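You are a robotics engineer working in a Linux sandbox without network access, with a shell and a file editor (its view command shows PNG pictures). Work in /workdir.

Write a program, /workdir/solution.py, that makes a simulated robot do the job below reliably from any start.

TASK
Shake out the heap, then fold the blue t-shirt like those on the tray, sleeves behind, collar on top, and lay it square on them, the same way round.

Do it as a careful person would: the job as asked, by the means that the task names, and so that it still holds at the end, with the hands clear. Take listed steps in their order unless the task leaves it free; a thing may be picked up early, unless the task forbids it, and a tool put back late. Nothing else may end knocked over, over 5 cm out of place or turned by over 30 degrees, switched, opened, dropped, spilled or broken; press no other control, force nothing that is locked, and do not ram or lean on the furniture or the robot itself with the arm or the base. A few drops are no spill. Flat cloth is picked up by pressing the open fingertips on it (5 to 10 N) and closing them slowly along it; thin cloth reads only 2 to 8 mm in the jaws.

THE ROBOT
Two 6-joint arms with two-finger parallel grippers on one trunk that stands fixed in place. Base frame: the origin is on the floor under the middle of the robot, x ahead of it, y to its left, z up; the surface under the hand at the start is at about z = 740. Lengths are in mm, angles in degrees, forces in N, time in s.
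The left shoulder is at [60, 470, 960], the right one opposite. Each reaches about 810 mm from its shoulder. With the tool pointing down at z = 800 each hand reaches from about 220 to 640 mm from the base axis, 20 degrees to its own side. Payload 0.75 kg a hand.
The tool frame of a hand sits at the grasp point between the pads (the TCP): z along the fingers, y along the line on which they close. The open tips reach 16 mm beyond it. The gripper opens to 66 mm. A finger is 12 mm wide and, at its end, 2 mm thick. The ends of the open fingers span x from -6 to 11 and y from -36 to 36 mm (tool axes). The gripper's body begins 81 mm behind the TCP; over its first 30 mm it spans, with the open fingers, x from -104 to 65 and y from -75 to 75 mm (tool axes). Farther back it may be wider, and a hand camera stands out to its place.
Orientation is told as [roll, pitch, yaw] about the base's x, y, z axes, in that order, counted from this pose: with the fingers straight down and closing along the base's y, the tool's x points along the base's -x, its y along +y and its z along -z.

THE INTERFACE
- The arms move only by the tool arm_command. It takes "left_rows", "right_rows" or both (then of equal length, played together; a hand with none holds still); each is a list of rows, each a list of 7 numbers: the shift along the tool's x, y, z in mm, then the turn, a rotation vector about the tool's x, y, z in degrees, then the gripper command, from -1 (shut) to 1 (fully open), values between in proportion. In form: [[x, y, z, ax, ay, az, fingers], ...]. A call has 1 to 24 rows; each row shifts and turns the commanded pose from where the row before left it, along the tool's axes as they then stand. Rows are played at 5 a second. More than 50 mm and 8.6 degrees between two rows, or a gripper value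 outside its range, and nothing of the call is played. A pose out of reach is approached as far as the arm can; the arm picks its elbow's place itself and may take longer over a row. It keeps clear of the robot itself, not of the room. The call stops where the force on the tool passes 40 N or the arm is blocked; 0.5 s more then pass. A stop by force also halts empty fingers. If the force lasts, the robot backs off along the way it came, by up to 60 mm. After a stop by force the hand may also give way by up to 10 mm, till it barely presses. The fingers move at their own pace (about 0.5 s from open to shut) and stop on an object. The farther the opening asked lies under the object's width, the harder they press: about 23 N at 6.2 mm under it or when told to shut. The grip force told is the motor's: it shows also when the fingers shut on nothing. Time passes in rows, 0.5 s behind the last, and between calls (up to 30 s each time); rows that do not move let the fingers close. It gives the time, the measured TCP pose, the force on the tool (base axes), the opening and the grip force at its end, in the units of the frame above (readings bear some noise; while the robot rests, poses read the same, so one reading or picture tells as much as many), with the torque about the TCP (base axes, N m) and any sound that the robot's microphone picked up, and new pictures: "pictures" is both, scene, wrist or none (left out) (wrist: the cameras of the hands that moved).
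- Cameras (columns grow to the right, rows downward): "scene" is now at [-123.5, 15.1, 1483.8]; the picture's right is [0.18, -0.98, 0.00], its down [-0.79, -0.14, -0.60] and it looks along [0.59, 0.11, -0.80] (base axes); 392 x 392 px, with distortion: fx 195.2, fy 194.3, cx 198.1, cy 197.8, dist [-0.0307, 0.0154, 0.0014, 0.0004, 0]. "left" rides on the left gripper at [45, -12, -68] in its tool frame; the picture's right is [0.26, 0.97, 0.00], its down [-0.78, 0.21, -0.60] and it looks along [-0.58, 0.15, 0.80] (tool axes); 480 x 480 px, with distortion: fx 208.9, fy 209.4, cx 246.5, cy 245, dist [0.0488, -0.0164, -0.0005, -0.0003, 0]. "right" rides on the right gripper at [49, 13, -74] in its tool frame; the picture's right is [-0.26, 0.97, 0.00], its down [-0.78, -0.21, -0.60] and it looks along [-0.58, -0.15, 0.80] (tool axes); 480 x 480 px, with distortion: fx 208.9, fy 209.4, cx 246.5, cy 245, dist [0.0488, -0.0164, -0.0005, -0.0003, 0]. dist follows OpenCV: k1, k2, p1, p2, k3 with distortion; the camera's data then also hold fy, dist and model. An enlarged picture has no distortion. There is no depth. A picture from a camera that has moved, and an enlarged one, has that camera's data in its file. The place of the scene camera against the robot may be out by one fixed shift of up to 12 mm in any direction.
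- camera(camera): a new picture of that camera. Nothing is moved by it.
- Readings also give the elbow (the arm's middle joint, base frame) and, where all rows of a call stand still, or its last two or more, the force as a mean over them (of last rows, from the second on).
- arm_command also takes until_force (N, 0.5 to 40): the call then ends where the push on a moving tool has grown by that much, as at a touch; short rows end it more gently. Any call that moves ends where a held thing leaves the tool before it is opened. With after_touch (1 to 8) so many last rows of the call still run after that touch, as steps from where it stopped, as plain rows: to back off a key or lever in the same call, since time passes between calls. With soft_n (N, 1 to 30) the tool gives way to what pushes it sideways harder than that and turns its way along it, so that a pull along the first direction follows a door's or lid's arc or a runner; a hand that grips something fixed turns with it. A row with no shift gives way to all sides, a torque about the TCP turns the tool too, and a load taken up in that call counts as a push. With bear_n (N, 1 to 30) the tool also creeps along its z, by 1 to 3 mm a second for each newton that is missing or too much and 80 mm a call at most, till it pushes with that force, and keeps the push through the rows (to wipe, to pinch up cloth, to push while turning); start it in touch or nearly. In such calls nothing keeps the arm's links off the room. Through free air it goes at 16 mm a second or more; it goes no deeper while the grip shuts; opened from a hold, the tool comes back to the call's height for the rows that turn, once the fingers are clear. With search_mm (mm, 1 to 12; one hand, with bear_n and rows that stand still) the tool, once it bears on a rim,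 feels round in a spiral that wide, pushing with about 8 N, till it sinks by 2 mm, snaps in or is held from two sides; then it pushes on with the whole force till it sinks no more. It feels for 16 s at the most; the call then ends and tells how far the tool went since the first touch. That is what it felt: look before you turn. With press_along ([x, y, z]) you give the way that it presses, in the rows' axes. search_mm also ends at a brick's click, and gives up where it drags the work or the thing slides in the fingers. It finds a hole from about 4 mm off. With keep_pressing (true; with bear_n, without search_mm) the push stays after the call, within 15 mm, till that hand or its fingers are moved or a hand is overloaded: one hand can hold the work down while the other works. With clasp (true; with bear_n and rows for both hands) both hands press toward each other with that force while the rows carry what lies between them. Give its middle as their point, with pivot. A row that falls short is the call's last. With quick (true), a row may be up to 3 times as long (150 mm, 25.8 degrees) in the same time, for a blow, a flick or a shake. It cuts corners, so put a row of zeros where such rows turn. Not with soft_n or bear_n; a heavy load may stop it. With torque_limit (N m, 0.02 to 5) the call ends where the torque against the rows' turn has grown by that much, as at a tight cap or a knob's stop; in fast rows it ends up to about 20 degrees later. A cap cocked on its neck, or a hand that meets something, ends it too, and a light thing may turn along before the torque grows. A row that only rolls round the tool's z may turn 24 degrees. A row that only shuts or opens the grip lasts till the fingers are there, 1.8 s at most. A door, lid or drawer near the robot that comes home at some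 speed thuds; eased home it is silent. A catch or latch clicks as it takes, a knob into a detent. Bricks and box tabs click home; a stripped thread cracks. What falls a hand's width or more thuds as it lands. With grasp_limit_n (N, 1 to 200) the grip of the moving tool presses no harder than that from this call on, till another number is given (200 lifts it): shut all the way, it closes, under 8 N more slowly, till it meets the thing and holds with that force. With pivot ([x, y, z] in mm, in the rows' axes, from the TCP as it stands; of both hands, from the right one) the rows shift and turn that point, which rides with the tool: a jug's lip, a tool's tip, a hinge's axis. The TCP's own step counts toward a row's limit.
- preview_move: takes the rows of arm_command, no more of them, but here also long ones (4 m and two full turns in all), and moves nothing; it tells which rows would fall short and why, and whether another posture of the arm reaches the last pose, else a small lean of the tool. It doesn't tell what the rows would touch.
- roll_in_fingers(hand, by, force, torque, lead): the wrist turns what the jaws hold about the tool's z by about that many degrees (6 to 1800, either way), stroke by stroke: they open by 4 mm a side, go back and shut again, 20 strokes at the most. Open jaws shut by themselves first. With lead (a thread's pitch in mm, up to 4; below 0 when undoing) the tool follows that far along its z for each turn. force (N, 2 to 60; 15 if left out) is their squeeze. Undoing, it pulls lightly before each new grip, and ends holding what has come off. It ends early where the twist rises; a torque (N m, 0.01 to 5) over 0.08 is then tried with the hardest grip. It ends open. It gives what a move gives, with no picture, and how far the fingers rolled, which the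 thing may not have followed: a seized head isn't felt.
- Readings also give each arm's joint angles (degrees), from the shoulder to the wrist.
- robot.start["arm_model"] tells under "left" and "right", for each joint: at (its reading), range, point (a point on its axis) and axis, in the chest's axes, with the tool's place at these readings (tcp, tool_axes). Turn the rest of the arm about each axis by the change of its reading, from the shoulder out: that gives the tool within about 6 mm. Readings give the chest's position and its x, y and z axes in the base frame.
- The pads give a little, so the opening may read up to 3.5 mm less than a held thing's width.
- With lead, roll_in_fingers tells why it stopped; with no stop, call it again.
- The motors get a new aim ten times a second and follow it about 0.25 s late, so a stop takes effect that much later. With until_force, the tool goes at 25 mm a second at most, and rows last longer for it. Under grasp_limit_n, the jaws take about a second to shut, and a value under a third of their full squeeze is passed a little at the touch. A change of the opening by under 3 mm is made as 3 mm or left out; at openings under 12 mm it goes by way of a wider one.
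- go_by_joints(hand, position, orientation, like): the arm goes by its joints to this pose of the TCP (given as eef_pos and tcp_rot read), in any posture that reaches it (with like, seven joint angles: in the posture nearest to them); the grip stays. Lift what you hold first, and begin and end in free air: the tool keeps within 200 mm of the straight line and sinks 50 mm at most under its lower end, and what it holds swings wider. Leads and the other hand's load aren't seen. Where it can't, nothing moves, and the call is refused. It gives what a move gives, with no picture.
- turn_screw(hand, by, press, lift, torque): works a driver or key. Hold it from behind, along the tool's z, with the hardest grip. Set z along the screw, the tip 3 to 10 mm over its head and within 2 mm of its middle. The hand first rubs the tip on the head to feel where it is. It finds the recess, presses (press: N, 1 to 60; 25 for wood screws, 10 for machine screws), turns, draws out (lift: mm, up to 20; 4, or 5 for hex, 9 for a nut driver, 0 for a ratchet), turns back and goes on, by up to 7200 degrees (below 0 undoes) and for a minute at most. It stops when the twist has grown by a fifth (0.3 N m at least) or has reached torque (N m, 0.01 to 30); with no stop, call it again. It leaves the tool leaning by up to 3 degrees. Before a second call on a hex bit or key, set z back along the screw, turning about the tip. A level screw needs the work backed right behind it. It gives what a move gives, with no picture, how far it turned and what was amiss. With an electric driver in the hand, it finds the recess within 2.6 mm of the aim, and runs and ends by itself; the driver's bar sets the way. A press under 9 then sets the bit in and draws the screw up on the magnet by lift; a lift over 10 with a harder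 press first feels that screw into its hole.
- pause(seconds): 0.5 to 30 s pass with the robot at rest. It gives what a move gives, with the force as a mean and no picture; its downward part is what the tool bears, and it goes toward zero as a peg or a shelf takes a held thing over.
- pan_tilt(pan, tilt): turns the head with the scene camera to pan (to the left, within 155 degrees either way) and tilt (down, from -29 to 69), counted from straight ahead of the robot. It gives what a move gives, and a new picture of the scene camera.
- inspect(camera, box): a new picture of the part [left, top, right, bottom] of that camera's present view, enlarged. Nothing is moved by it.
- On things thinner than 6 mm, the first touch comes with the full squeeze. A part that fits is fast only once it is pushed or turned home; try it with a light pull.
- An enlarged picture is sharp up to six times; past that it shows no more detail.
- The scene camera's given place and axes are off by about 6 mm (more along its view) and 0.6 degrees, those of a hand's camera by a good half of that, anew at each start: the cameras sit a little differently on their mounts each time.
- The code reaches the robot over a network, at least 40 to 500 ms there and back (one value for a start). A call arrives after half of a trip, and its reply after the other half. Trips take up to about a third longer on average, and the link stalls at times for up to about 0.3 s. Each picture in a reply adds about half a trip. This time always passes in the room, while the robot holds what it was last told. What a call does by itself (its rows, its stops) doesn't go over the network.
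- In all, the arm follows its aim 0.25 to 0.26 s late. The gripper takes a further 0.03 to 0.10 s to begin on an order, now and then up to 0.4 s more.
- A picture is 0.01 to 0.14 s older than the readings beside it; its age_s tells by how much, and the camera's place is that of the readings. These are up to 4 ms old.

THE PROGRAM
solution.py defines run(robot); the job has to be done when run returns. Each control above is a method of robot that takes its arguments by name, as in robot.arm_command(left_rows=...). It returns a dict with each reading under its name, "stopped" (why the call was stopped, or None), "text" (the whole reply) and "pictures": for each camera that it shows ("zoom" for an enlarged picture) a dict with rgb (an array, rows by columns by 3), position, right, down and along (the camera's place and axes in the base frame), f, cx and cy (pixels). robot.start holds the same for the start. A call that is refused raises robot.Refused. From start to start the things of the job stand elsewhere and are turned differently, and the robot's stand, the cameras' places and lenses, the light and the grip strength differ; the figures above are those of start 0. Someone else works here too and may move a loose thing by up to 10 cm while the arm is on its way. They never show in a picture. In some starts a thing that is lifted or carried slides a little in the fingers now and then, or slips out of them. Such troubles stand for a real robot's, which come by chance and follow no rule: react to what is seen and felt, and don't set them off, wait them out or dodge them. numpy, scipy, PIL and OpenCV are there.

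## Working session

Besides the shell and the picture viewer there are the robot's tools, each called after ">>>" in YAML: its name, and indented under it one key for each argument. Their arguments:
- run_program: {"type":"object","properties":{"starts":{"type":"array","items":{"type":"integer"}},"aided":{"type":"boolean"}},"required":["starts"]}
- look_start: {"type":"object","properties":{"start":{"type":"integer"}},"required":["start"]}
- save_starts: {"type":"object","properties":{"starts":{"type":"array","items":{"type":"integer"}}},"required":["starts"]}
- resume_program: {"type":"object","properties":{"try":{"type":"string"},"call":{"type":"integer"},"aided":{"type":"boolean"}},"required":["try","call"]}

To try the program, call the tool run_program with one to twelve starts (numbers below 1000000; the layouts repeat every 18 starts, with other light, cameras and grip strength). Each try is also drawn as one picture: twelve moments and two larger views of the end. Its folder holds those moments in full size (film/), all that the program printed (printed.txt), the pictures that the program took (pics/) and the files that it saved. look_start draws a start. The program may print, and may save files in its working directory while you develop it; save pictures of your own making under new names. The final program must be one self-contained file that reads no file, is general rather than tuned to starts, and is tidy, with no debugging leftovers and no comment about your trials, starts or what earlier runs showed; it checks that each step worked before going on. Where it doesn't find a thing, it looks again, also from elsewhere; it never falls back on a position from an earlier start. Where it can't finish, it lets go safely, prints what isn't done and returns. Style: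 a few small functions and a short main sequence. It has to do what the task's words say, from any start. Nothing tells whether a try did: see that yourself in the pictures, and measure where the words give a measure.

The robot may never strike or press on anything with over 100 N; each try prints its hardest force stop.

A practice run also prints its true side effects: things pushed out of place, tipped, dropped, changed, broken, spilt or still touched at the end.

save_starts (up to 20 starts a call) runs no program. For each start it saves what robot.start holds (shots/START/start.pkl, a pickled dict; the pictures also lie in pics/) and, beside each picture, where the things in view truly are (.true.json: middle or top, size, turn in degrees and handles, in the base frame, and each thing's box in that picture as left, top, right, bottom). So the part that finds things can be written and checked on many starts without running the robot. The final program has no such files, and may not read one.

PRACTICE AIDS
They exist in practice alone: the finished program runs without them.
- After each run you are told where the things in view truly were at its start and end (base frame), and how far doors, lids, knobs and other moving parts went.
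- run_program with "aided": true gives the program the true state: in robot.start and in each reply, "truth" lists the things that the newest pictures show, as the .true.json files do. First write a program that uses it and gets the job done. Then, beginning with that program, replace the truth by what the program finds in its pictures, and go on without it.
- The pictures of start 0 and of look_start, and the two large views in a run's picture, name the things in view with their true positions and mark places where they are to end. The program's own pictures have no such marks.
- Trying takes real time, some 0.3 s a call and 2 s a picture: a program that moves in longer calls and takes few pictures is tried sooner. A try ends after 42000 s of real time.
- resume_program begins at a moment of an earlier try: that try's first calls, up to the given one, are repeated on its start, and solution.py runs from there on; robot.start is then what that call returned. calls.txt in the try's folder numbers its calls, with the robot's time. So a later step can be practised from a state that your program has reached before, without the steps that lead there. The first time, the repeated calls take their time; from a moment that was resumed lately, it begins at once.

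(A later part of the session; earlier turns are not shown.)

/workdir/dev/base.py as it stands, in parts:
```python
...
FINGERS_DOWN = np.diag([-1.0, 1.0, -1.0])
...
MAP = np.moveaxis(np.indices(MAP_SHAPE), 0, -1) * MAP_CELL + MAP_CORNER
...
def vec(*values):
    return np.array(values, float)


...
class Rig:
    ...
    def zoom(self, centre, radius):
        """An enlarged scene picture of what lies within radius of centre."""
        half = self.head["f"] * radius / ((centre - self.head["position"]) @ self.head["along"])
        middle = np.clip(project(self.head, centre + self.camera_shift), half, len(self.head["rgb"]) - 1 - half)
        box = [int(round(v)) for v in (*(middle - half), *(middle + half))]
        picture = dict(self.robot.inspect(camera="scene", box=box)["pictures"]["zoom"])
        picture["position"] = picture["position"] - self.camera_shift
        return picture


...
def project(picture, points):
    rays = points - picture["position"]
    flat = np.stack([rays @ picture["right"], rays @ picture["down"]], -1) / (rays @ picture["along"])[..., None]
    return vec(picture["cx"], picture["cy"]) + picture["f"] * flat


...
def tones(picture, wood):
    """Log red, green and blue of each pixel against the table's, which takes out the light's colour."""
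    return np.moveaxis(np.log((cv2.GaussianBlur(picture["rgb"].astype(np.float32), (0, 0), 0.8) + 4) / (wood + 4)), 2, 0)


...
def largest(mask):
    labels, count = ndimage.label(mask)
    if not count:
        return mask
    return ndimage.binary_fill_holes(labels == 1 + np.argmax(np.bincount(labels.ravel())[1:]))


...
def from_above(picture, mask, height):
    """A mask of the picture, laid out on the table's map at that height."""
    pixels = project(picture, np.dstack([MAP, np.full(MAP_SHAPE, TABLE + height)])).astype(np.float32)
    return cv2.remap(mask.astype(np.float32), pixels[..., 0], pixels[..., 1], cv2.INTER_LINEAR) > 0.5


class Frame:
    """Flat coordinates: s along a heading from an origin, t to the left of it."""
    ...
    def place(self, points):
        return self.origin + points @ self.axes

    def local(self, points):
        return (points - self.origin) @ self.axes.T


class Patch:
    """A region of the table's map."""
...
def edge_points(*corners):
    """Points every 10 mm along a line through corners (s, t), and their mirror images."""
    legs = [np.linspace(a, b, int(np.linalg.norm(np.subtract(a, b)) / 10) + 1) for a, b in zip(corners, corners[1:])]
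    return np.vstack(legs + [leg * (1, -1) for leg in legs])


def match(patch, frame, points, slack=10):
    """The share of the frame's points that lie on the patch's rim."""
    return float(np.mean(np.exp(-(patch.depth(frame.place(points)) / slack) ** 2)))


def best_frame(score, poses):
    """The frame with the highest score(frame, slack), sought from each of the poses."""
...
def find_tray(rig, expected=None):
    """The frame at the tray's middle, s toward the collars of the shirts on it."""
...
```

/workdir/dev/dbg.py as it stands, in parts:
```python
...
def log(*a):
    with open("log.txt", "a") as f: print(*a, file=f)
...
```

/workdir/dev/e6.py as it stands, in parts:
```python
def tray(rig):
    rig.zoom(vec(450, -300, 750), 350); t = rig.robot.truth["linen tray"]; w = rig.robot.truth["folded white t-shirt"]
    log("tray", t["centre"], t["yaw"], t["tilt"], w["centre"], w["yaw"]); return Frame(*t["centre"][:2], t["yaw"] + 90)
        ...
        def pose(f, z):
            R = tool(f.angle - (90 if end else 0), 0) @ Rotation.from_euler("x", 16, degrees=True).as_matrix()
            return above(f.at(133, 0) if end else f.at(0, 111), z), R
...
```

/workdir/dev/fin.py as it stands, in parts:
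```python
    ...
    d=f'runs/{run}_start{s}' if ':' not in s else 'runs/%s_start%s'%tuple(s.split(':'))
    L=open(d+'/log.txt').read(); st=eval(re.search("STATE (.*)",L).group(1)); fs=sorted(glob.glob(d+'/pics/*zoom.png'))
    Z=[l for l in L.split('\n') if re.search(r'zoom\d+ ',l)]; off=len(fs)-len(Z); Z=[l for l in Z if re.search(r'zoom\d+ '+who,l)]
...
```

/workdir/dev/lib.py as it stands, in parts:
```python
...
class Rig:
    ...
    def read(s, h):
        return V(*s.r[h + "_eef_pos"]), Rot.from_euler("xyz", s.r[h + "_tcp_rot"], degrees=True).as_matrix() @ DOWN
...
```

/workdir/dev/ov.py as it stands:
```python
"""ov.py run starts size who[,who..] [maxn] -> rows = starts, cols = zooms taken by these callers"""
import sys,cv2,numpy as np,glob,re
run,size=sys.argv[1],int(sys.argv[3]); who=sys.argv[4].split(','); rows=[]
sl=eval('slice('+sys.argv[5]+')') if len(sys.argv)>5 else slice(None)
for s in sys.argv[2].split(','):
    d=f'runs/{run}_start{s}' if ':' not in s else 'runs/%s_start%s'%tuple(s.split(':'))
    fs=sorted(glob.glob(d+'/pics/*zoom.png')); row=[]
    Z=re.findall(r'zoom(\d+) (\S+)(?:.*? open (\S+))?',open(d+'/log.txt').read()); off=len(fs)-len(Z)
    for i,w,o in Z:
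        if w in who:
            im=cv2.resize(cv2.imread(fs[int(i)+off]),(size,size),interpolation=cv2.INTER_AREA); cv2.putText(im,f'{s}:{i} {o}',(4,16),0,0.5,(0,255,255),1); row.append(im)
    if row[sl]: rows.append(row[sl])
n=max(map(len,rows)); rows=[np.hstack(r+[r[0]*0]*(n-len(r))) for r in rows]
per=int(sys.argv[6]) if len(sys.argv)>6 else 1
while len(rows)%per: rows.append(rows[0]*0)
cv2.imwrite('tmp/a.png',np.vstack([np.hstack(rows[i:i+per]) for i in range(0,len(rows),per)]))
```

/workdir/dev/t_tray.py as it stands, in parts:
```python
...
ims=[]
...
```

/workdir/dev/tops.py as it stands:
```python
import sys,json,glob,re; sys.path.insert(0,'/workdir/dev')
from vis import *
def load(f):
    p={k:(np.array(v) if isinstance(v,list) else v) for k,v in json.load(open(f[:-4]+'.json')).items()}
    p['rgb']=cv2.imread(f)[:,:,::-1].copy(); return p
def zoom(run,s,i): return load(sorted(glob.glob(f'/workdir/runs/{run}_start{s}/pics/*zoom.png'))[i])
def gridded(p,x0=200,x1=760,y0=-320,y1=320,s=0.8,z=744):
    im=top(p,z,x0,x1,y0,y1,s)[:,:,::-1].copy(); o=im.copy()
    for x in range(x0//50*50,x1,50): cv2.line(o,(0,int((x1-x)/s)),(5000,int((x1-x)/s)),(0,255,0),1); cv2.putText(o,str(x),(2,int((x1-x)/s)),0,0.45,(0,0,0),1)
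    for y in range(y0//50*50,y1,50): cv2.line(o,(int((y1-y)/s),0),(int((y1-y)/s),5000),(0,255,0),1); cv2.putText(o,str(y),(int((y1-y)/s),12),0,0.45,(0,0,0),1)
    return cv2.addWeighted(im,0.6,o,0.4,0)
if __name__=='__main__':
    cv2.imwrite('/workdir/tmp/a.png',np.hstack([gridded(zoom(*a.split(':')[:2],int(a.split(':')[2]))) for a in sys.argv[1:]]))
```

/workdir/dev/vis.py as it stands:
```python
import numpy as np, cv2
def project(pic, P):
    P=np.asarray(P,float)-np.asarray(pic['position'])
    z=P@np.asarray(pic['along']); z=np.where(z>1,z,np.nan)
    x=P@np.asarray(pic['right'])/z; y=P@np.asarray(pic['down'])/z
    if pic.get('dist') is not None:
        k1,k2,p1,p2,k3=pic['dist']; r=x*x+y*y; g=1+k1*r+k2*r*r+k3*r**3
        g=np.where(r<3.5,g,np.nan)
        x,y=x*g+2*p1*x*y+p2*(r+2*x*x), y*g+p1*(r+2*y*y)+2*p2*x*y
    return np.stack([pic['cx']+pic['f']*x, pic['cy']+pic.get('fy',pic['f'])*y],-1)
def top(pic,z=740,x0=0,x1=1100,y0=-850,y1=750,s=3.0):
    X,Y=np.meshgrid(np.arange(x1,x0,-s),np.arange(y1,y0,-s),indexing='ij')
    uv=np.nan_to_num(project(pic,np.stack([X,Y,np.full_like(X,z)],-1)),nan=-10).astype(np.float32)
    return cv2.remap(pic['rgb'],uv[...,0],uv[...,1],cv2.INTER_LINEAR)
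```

View /workdir/tmp/a.png

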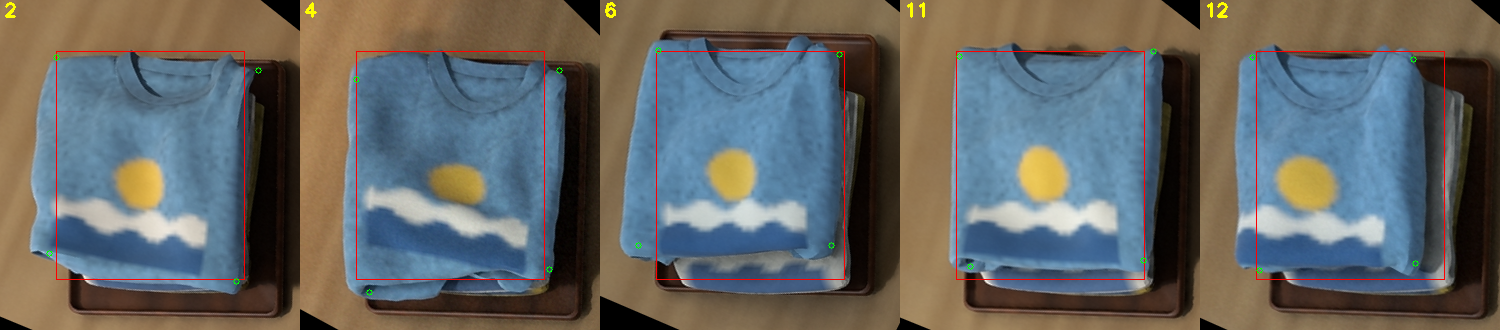

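```bash
cd /workdir && python3 dev/topg.py 013 7,6,17 4 220 720 -280 300 1.0 && cp tmp/a.png tmp/b1.png && python3 dev/topg.py 015 12,6,11 6 220 720 -280 300 1.0 && python3 -c "
import cv2,numpy as np
cv2.imwrite('tmp/a.png',np.vstack([cv2.imread('tmp/b1.png'),cv2.imread('tmp/a.png')]))"; for s in 7 6 17; do grep -B4 "zoom4" runs/013_start$s/log.txt | sed -n '1p;5p' | cut -c1-220; done; for s in 12 6 11; do grep -B6 "zoom6" runs/015_start$s/log.txt | sed -n '1,3p;7p' | sed 's/| corn.*//' | cut -c1-220; done
```

```text
  .31 t=61.5  l [281.3, 146.1, 761.0] [0.2, -14.6, -24.6] F[-0.4, -0.7, 0.3] o=29.7 r [280.5, -125.6, 760.4] [-0.4, -15.8, 24.7] F[-0.2, -0.4, -0.3] o=29.8
#34 t=64.6 zoom4 own [[286, 161, 768], [286, -134, 768], [568, -241, 744], [575, 221, 743]] neck [664.0, -11.0, 742.0] open 0.91 top 773.0
  .32 t=58.3  l [280.4, 145.2, 759.4] [0.3, -14.9, -24.7] F[-0.1, -0.3, 0.3] o=30.0 r [284.2, -122.6, 762.7] [0.1, -15.7, 24.7] F[0.5, 0.6, 0.8] o=30.0
#35 t=61.4 zoom4 own [[287, 146, 768], [301, -136, 764], [585, -230, 750], [559, 213, 746]] neck [657.0, -13.0, 744.0] open 0.87 top 776.0
  .31 t=60.8  l [281.6, 150.1, 759.6] [0.5, -14.8, -24.4] F[1.8, -2.1, 0.7] o=30.4 r [276.9, -132.8, 759.1] [-0.5, -15.1, 24.9] F[3.3, 2.3, 2.1] o=29.8
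#34 t=64.3 zoom4 own [[286, 164, 762], [286, -136, 758], [557, -249, 749], [572, 199, 741]] neck [657.0, -28.0, 742.0] open 0.9 top 765.0
  .33 t=66.7  l [617.8, 149.6, 997.3] [-1.1, -30.9, -24.7] F[-4.9, 2.8, -0.9] o=3.0 r [622.3, -123.3, 985.5] [2.4, -34.9, 24.2] F[2.2, 1.2, -1.3] o=4.8
#34 t=66.7 zoom5 fling own [[629, 142, 994], [628, -120, 962], [734, -192, 751], [748, 161, 769]] neck [709.0, -7.0, 742.0] open 0.36 top 1004.0 
  .35 t=70.3  l [279.9, 150.2, 762.1] [0.4, -14.3, -24.5] F[4.1, -5.4, 1.7] o=3.0 r [283.9, -118.9, 761.4] [-0.5, -15.3, 24.6] F[4.7, 4.9, 4.0] o=4.8
#39 t=75.5 zoom6 look own [[283, 156, 758], [280, -123, 752], [522, -228, 743], [573, 154, 764]] neck [640.0, -9.0, 742.0] open 0.87 top 771.0 
  .33 t=53.9  l [624.4, 154.1, 1011.5] [-1.1, -32.6, -25.0] F[1.1, -0.5, 2.3] o=3.0 r [618.9, -118.9, 996.3] [2.9, -35.4, 24.1] F[9.5, 6.0, 2.2] o=3.6
#34 t=53.9 zoom5 fling own [[634, 151, 1005], [633, -121, 984], [750, -143, 773], [717, 152, 754]] neck [713.0, 9.0, 742.0] open 0.33 top 1015.0 
  .35 t=57.1  l [283.1, 146.9, 762.1] [0.2, -15.4, -25.0] F[4.8, -5.6, 2.6] o=3.0 r [285.5, -119.7, 762.3] [0.0, -15.5, 24.3] F[5.3, 6.0, 5.5] o=3.6
#39 t=62.1 zoom6 look own [[286, 154, 764], [310, -135, 759], [583, -168, 772], [560, 135, 747]] neck [653.0, -8.0, 742.0] open 0.82 top 777.0 
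  .33 t=46.8  l [646.7, 160.6, 1010.2] [-0.8, -39.0, -24.7] F[-11.8, 5.8, -2.7] o=3.6 r [652.0, -130.9, 1007.1] [3.0, -42.8, 23.1] F[-13.7, -7.4, -3.9] o=3.3
#34 t=46.8 zoom5 fling own [[648, 167, 965], [660, -129, 967], [751, -122, 755], [753, 179, 748]] neck [669.0, -1.0, 742.0] open 0.26 top 1011.0 
  .35 t=50.2  l [283.0, 158.1, 762.5] [0.3, -15.7, -24.7] F[4.3, -2.9, 5.8] o=3.6 r [286.7, -127.7, 761.7] [-0.3, -15.5, 24.5] F[5.1, 5.3, 5.4] o=3.3
#39 t=58.9 zoom6 look own [[297, 180, 743], [305, -126, 746], [534, -131, 760], [530, 168, 780]] neck [613.0, 1.0, 742.0] open 0.76 top 787.0 
```

View /workdir/tmp/a.png

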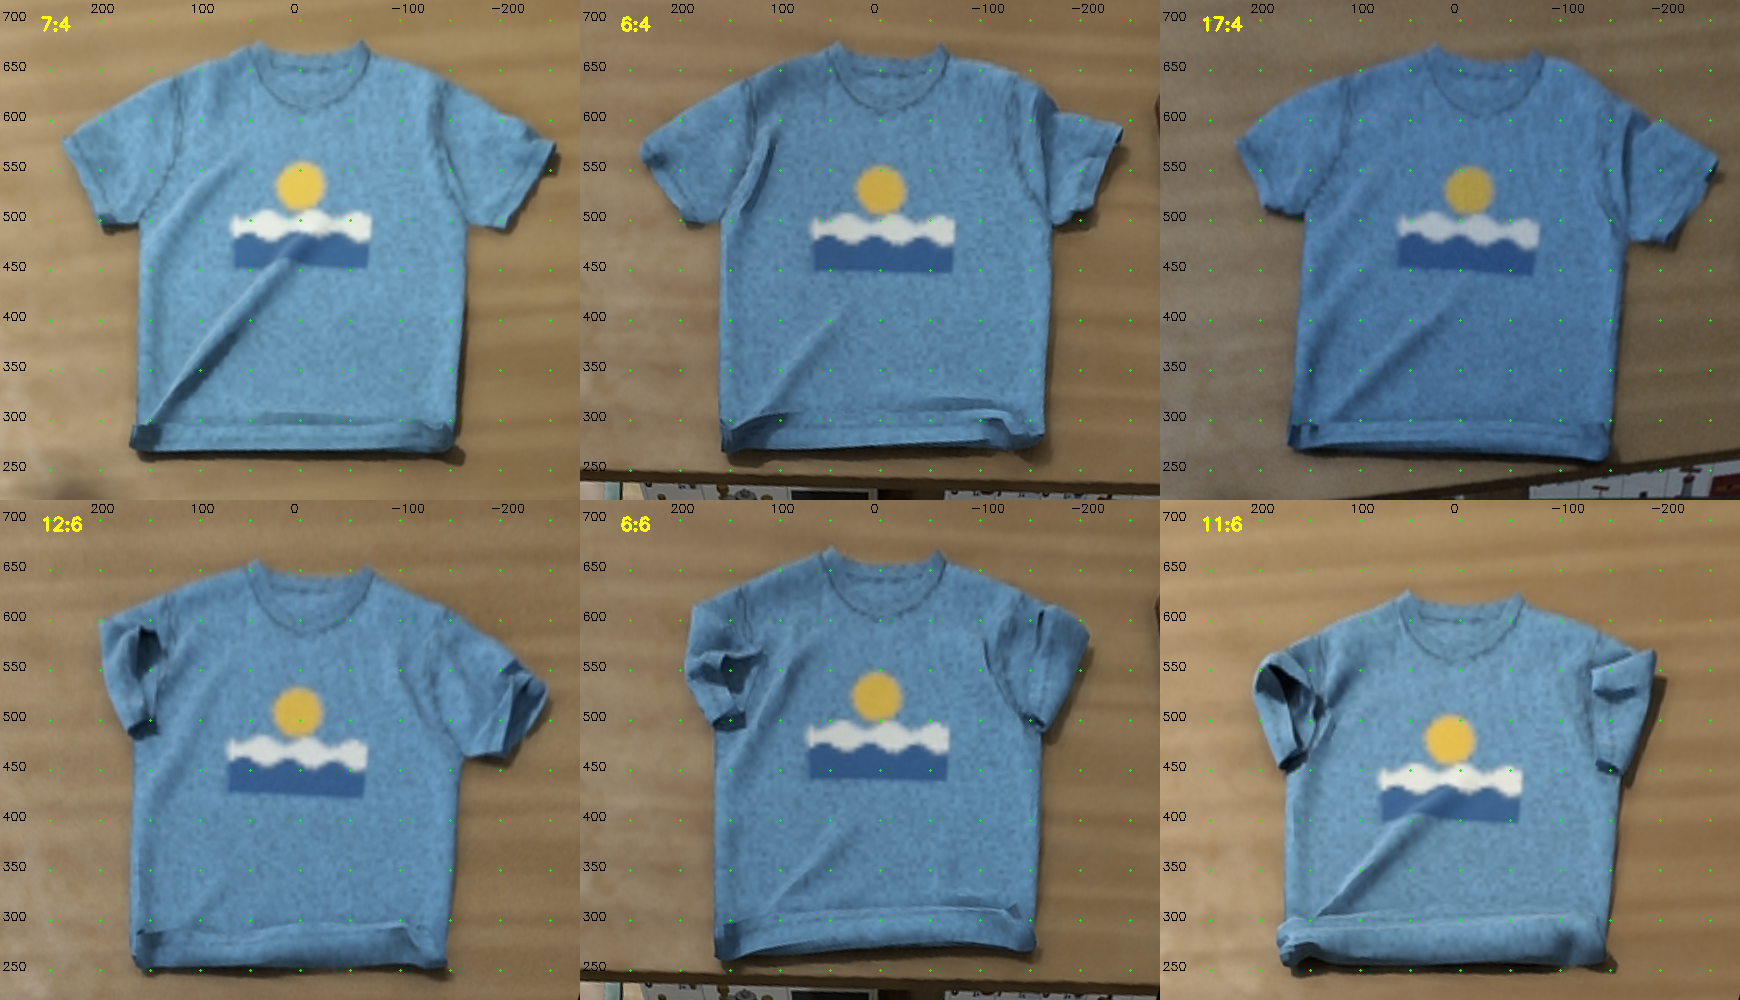

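```bash
cd /workdir && cat > dev/trays.py <<'E'
import sys,re; sys.path.insert(0,'/workdir/dev')
from base import *
for s in sys.argv[2].split(','):
    out=[]; last=None; prev=''
    for l in open(f'runs/{sys.argv[1]}_start{s}/log.txt'):
        if 'find_tray own' in l:
            T=eval(l.split('| tray')[1]); f=Frame(*T[0][0][:2],T[0][1]+90); v=f"({f.pose[0]:.0f},{f.pose[1]:.0f},{f.angle:.0f})w{f.local(vec(*T[1][0][:2])).round().astype(int).tolist()}".replace(' ','')
            if v!=last: out.append(v)
            last=v
        if l.startswith('  .'):
            if ' bear r' in prev and ' l [' not in l: out.append('GRIP%s,yaw%.0f'%(l.split('o=')[1].strip(),eval(re.findall(r'\[.*?\]',l)[1])[2]))
            prev=l
        if 'STEP lift' in l: out.append('LAY')
    print(s,*out)
E
python3 dev/trays.py 015 2,4,6,11,12
cat > dev/t_pile.py <<'E'
import sys; sys.path.insert(0,'/workdir/dev')
from tops import zoom
from base import *
import re
TOP=np.vstack([edge_points((-117, 5), (-117, 85)), edge_points((-100, 96), (80, 96)), edge_points((98, 85), (112, 55))]); ims=[]
for s in (2,4,6,11,12):
    L=open(f'runs/015_start{s}/log.txt').read(); st=eval(re.search("STATE (.*)",L).group(1)); L=L[:L.index('STEP lift')]
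    i,T,F=re.findall(r"zoom(\d+) find_tray.*\| tray(.*)\n  find_tray F(.*)",L)[-1]; T=eval(T); F=Frame(*eval(F)); e=F.origin-T[0][0][:2]; W=Frame(*(T[1][0][:2]+e),T[1][1]+90)
    p=zoom('015',s,int(i)); p['position']=p['position']-st['shift']; r,g,b=tones(p,vec(*st['wood']))
    M=from_above(p,(b-r>0.2)&(b>-0.7),38)&np.all(np.abs(F.local(MAP))<(160,135),-1); M=largest(ndimage.binary_opening(M,iterations=2)); P=Patch(M)
    h=best_frame(lambda f,k: match(P,f,TOP,k),[F.pose]); Lc=W.local(P.cells)
    print(s,'cam err',e,'fit',W.local(h.origin).round(1),round(h.angle-W.angle,1),round(match(P,h,TOP),2),Lc.min(0).round(),Lc.max(0).round())
    S,Tt=np.meshgrid(np.arange(165,-165,-1.),np.arange(150,-150,-1.),indexing='ij'); px=project(p,np.dstack([W.place(np.dstack([S,Tt])),S*0+778])).astype(np.float32)
    im=cv2.remap(p['rgb'][:,:,::-1].copy(),px[...,0],px[...,1],1); cv2.rectangle(im,(56,51),(244,279),(0,0,255),1)
    for a,c in W.local(P.rim): im[int(165-a),int(150-c)]=(0,255,0)
    ims.append(im)
cv2.imwrite('tmp/a.png',np.hstack(ims))
E
python3 dev/t_pile.py
```

```text
2 (354,-538,7)w[-5,-5] GRIP6.2,yaw-83 (475,-214,-70)w[-5,-5] (478,-195,-73)w[-5,-5] (477,-193,-73)w[-5,-5] LAY GRIP6.0,yaw-164 (360,-514,6)w[-5,-4] (358,-548,10)w[-5,-4] (354,-550,10)w[-5,-5]
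4 (464,-389,3)w[-5,-5] GRIP5.1,yaw-88 (465,-200,-67)w[-7,-4] LAY (465,-200,-67)w[-8,-5] GRIP6.0,yaw-158 (469,-323,-20)w[-7,-5] (464,-336,-16)w[-7,-4] (447,-379,-1)w[-7,-5] GRIP0.0,yaw-92 (437,-379,-1)w[-6,-5] GRIP6.0,yaw-92 (455,-389,4)w[-7,-4] (468,-389,4)w[-7,-4]
6 (504,-405,11)w[-5,-5] GRIP0.0,yaw-80 (507,-405,11)w[-23,-5] GRIP3.6,yaw-80 (474,-208,-67)w[-23,-4] (473,-197,-72)w[-23,-5] LAY (473,-197,-72)w[-31,-15] GRIP6.4,yaw-162 (504,-351,-10)w[-32,-16] (505,-379,-1)w[-32,-15] (502,-405,9)w[-31,-14] (493,-406,9)w[-32,-15] GRIP4.2,yaw-81 (503,-412,12)w[-32,-15] (513,-410,12)w[-32,-15] (511,-410,12)w[-31,-15]
11 (468,-554,-3)w[-5,-4] GRIP4.6,yaw-93 (474,-199,-70)w[-10,-5] (476,-188,-72)w[-9,-5] (471,-182,-73)w[-9,-6] LAY (471,-182,-73)w[-8,-9] GRIP5.3,yaw-164 (473,-532,-4)w[-7,-9] (474,-556,-1)w[-8,-8] (473,-557,-1)w[-9,-8]
12 (470,-510,2)w[-5,-4] GRIP5.1,yaw-89 (469,-209,-68)w[-7,-5] (473,-194,-71)w[-7,-5] (471,-191,-72)w[-8,-5] LAY GRIP0.0,yaw-163 (470,-188,-71)w[-7,-4] GRIP5.7,yaw-162 (476,-478,-2)w[-7,-4] (475,-509,3)w[-6,-5] (474,-510,2)w[-6,-5]
2 cam err [ 0. -7.] fit [-3.1  7.1] -0.0 0.7 [-121.  -89.] [107. 101.]
4 cam err [ 3. -2.] fit [-3.9  2.2] -1.7 0.78 [-122.  -97.] [107.  97.]
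6 cam err [-1. -7.] fit [-4.8  5.9] -0.1 0.85 [-123.  -94.] [106. 103.]
11 cam err [  0. -11.] fit [-4.2  4.1] -1.6 0.87 [-124. -100.] [108. 100.]
12 cam err [ 4. -6.] fit [-3.2  0.6] -2.0 0.86 [-123. -101.] [109.  98.]
```

View /workdir/tmp/a.png

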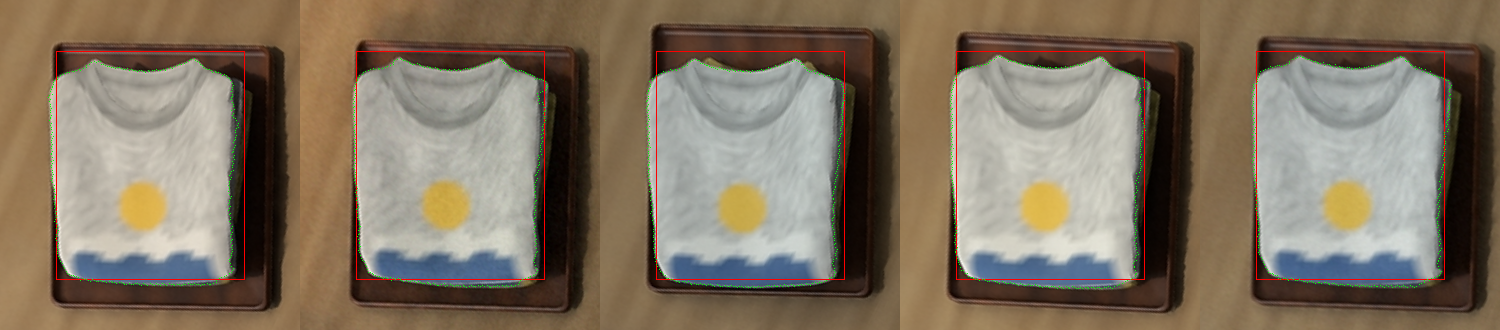

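```bash
cd /workdir && cat > dev/rims.py <<'E'
import sys,re; sys.path.insert(0,'/workdir/dev')
from base import *
def tip(l):
    p,r=[eval(x) for x in re.findall(r'\[.*?\]',l)[:2]]; A=Rotation.from_euler('xyz',r,degrees=True).as_matrix()@FINGERS_DOWN; return p+16*A[:,2]
for s in sys.argv[2].split(','):
    prev=''; lay=0
    for l in open(f'runs/{sys.argv[1]}_start{s}/log.txt'):
        if 'find_tray own' in l: T=eval(l.split('| tray')[1]); f=Frame(*T[0][0][:2],T[0][1]+90)
        if l.startswith('  find_tray'): F=Frame(*eval(l.split('F')[1]))
        if l.startswith('  sight'): S=vec(*eval(l[7:]))
        if 'STEP lift' in l: lay=1
        if l.startswith('  .'):
            if ' bear r' in prev and ' l [' not in l and 'bear' not in l:
                print(s,lay,f.pose.round(),'fit err',f.local(F.origin).round(),'sight',(S[:2]@f.axes.T).round(),'tip',f.local(tip(prev)[:2]).round(),round(tip(prev)[2]-740),'->',f.local(tip(l)[:2]).round(),round(tip(l)[2]-740),l.split('o=')[1].strip())
            prev=l
E
python3 dev/rims.py 015 2,3,4,6,11,12; python3 dev/ov.py 015 2,4,6,12 260 sight 2,9
```

```text
2 0 [ 354. -538.    7.] fit err [  8. -13.] sight [ 8. -2.] tip [133.  -4.] 4 -> [132.  -4.] 4 6.2
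2 1 [ 477. -193.  -73.] fit err [ 6. -4.] sight [7. 6.] tip [135. -12.] 4 -> [132. -10.] 3 6.0
3 0 [ 443. -434.   23.] fit err [10.  0.] sight [5. 9.] tip [139.  -2.] 4 -> [139.  -3.] 4 5.9
4 0 [ 464. -389.    3.] fit err [ 3. -5.] sight [ 7. -1.] tip [128.  -6.] 5 -> [128.  -6.] 4 5.1
4 1 [ 465. -200.  -67.] fit err [ 2. -1.] sight [7. 3.] tip [131.  -8.] 3 -> [130.  -7.] 2 6.0
4 1 [ 447. -379.   -1.] fit err [-1. -3.] sight [7. 1.] tip [126.  -4.] 14 -> [125.  -5.] 11 0.0
4 1 [ 437. -379.   -1.] fit err [-1. -3.] sight [6. 0.] tip [127.  -5.] 3 -> [127.  -5.] 3 6.0
6 0 [ 504. -405.   11.] fit err [  3. -10.] sight [4. 2.] tip [132.  -4.] 14 -> [130.  -4.] 12 0.0
6 0 [ 507. -405.   11.] fit err [ 3. -9.] sight [4. 2.] tip [128.  -9.] 4 -> [130.  -9.] 5 3.6
6 1 [ 473. -197.  -72.] fit err [ 4. -2.] sight [5. 5.] tip [132.  -7.] 2 -> [131.  -6.] 1 6.4
6 1 [ 493. -406.    9.] fit err [-2. -6.] sight [5. 2.] tip [125.   1.] 3 -> [126.   1.] 4 4.2
11 0 [ 468. -554.   -3.] fit err [ -2. -19.] sight [ 10. -19.] tip [122.   1.] 3 -> [125.   1.] 5 4.6
11 1 [ 471. -182.  -73.] fit err [ 7. -8.] sight [11. -6.] tip [134.  -5.] 7 -> [132.  -4.] 8 5.3
12 0 [ 470. -510.    2.] fit err [  1. -11.] sight [ 9. -8.] tip [127.  -4.] 5 -> [126.  -4.] 4 5.1
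12 1 [ 471. -191.  -72.] fit err [ 5. -2.] sight [ 8. -1.] tip [135.  27.] 14 -> [133.  28.] 14 0.0
12 1 [ 470. -188.  -71.] fit err [ 6. -2.] sight [ 8. -2.] tip [131.  -0.] 6 -> [129.   1.] 6 5.7
```

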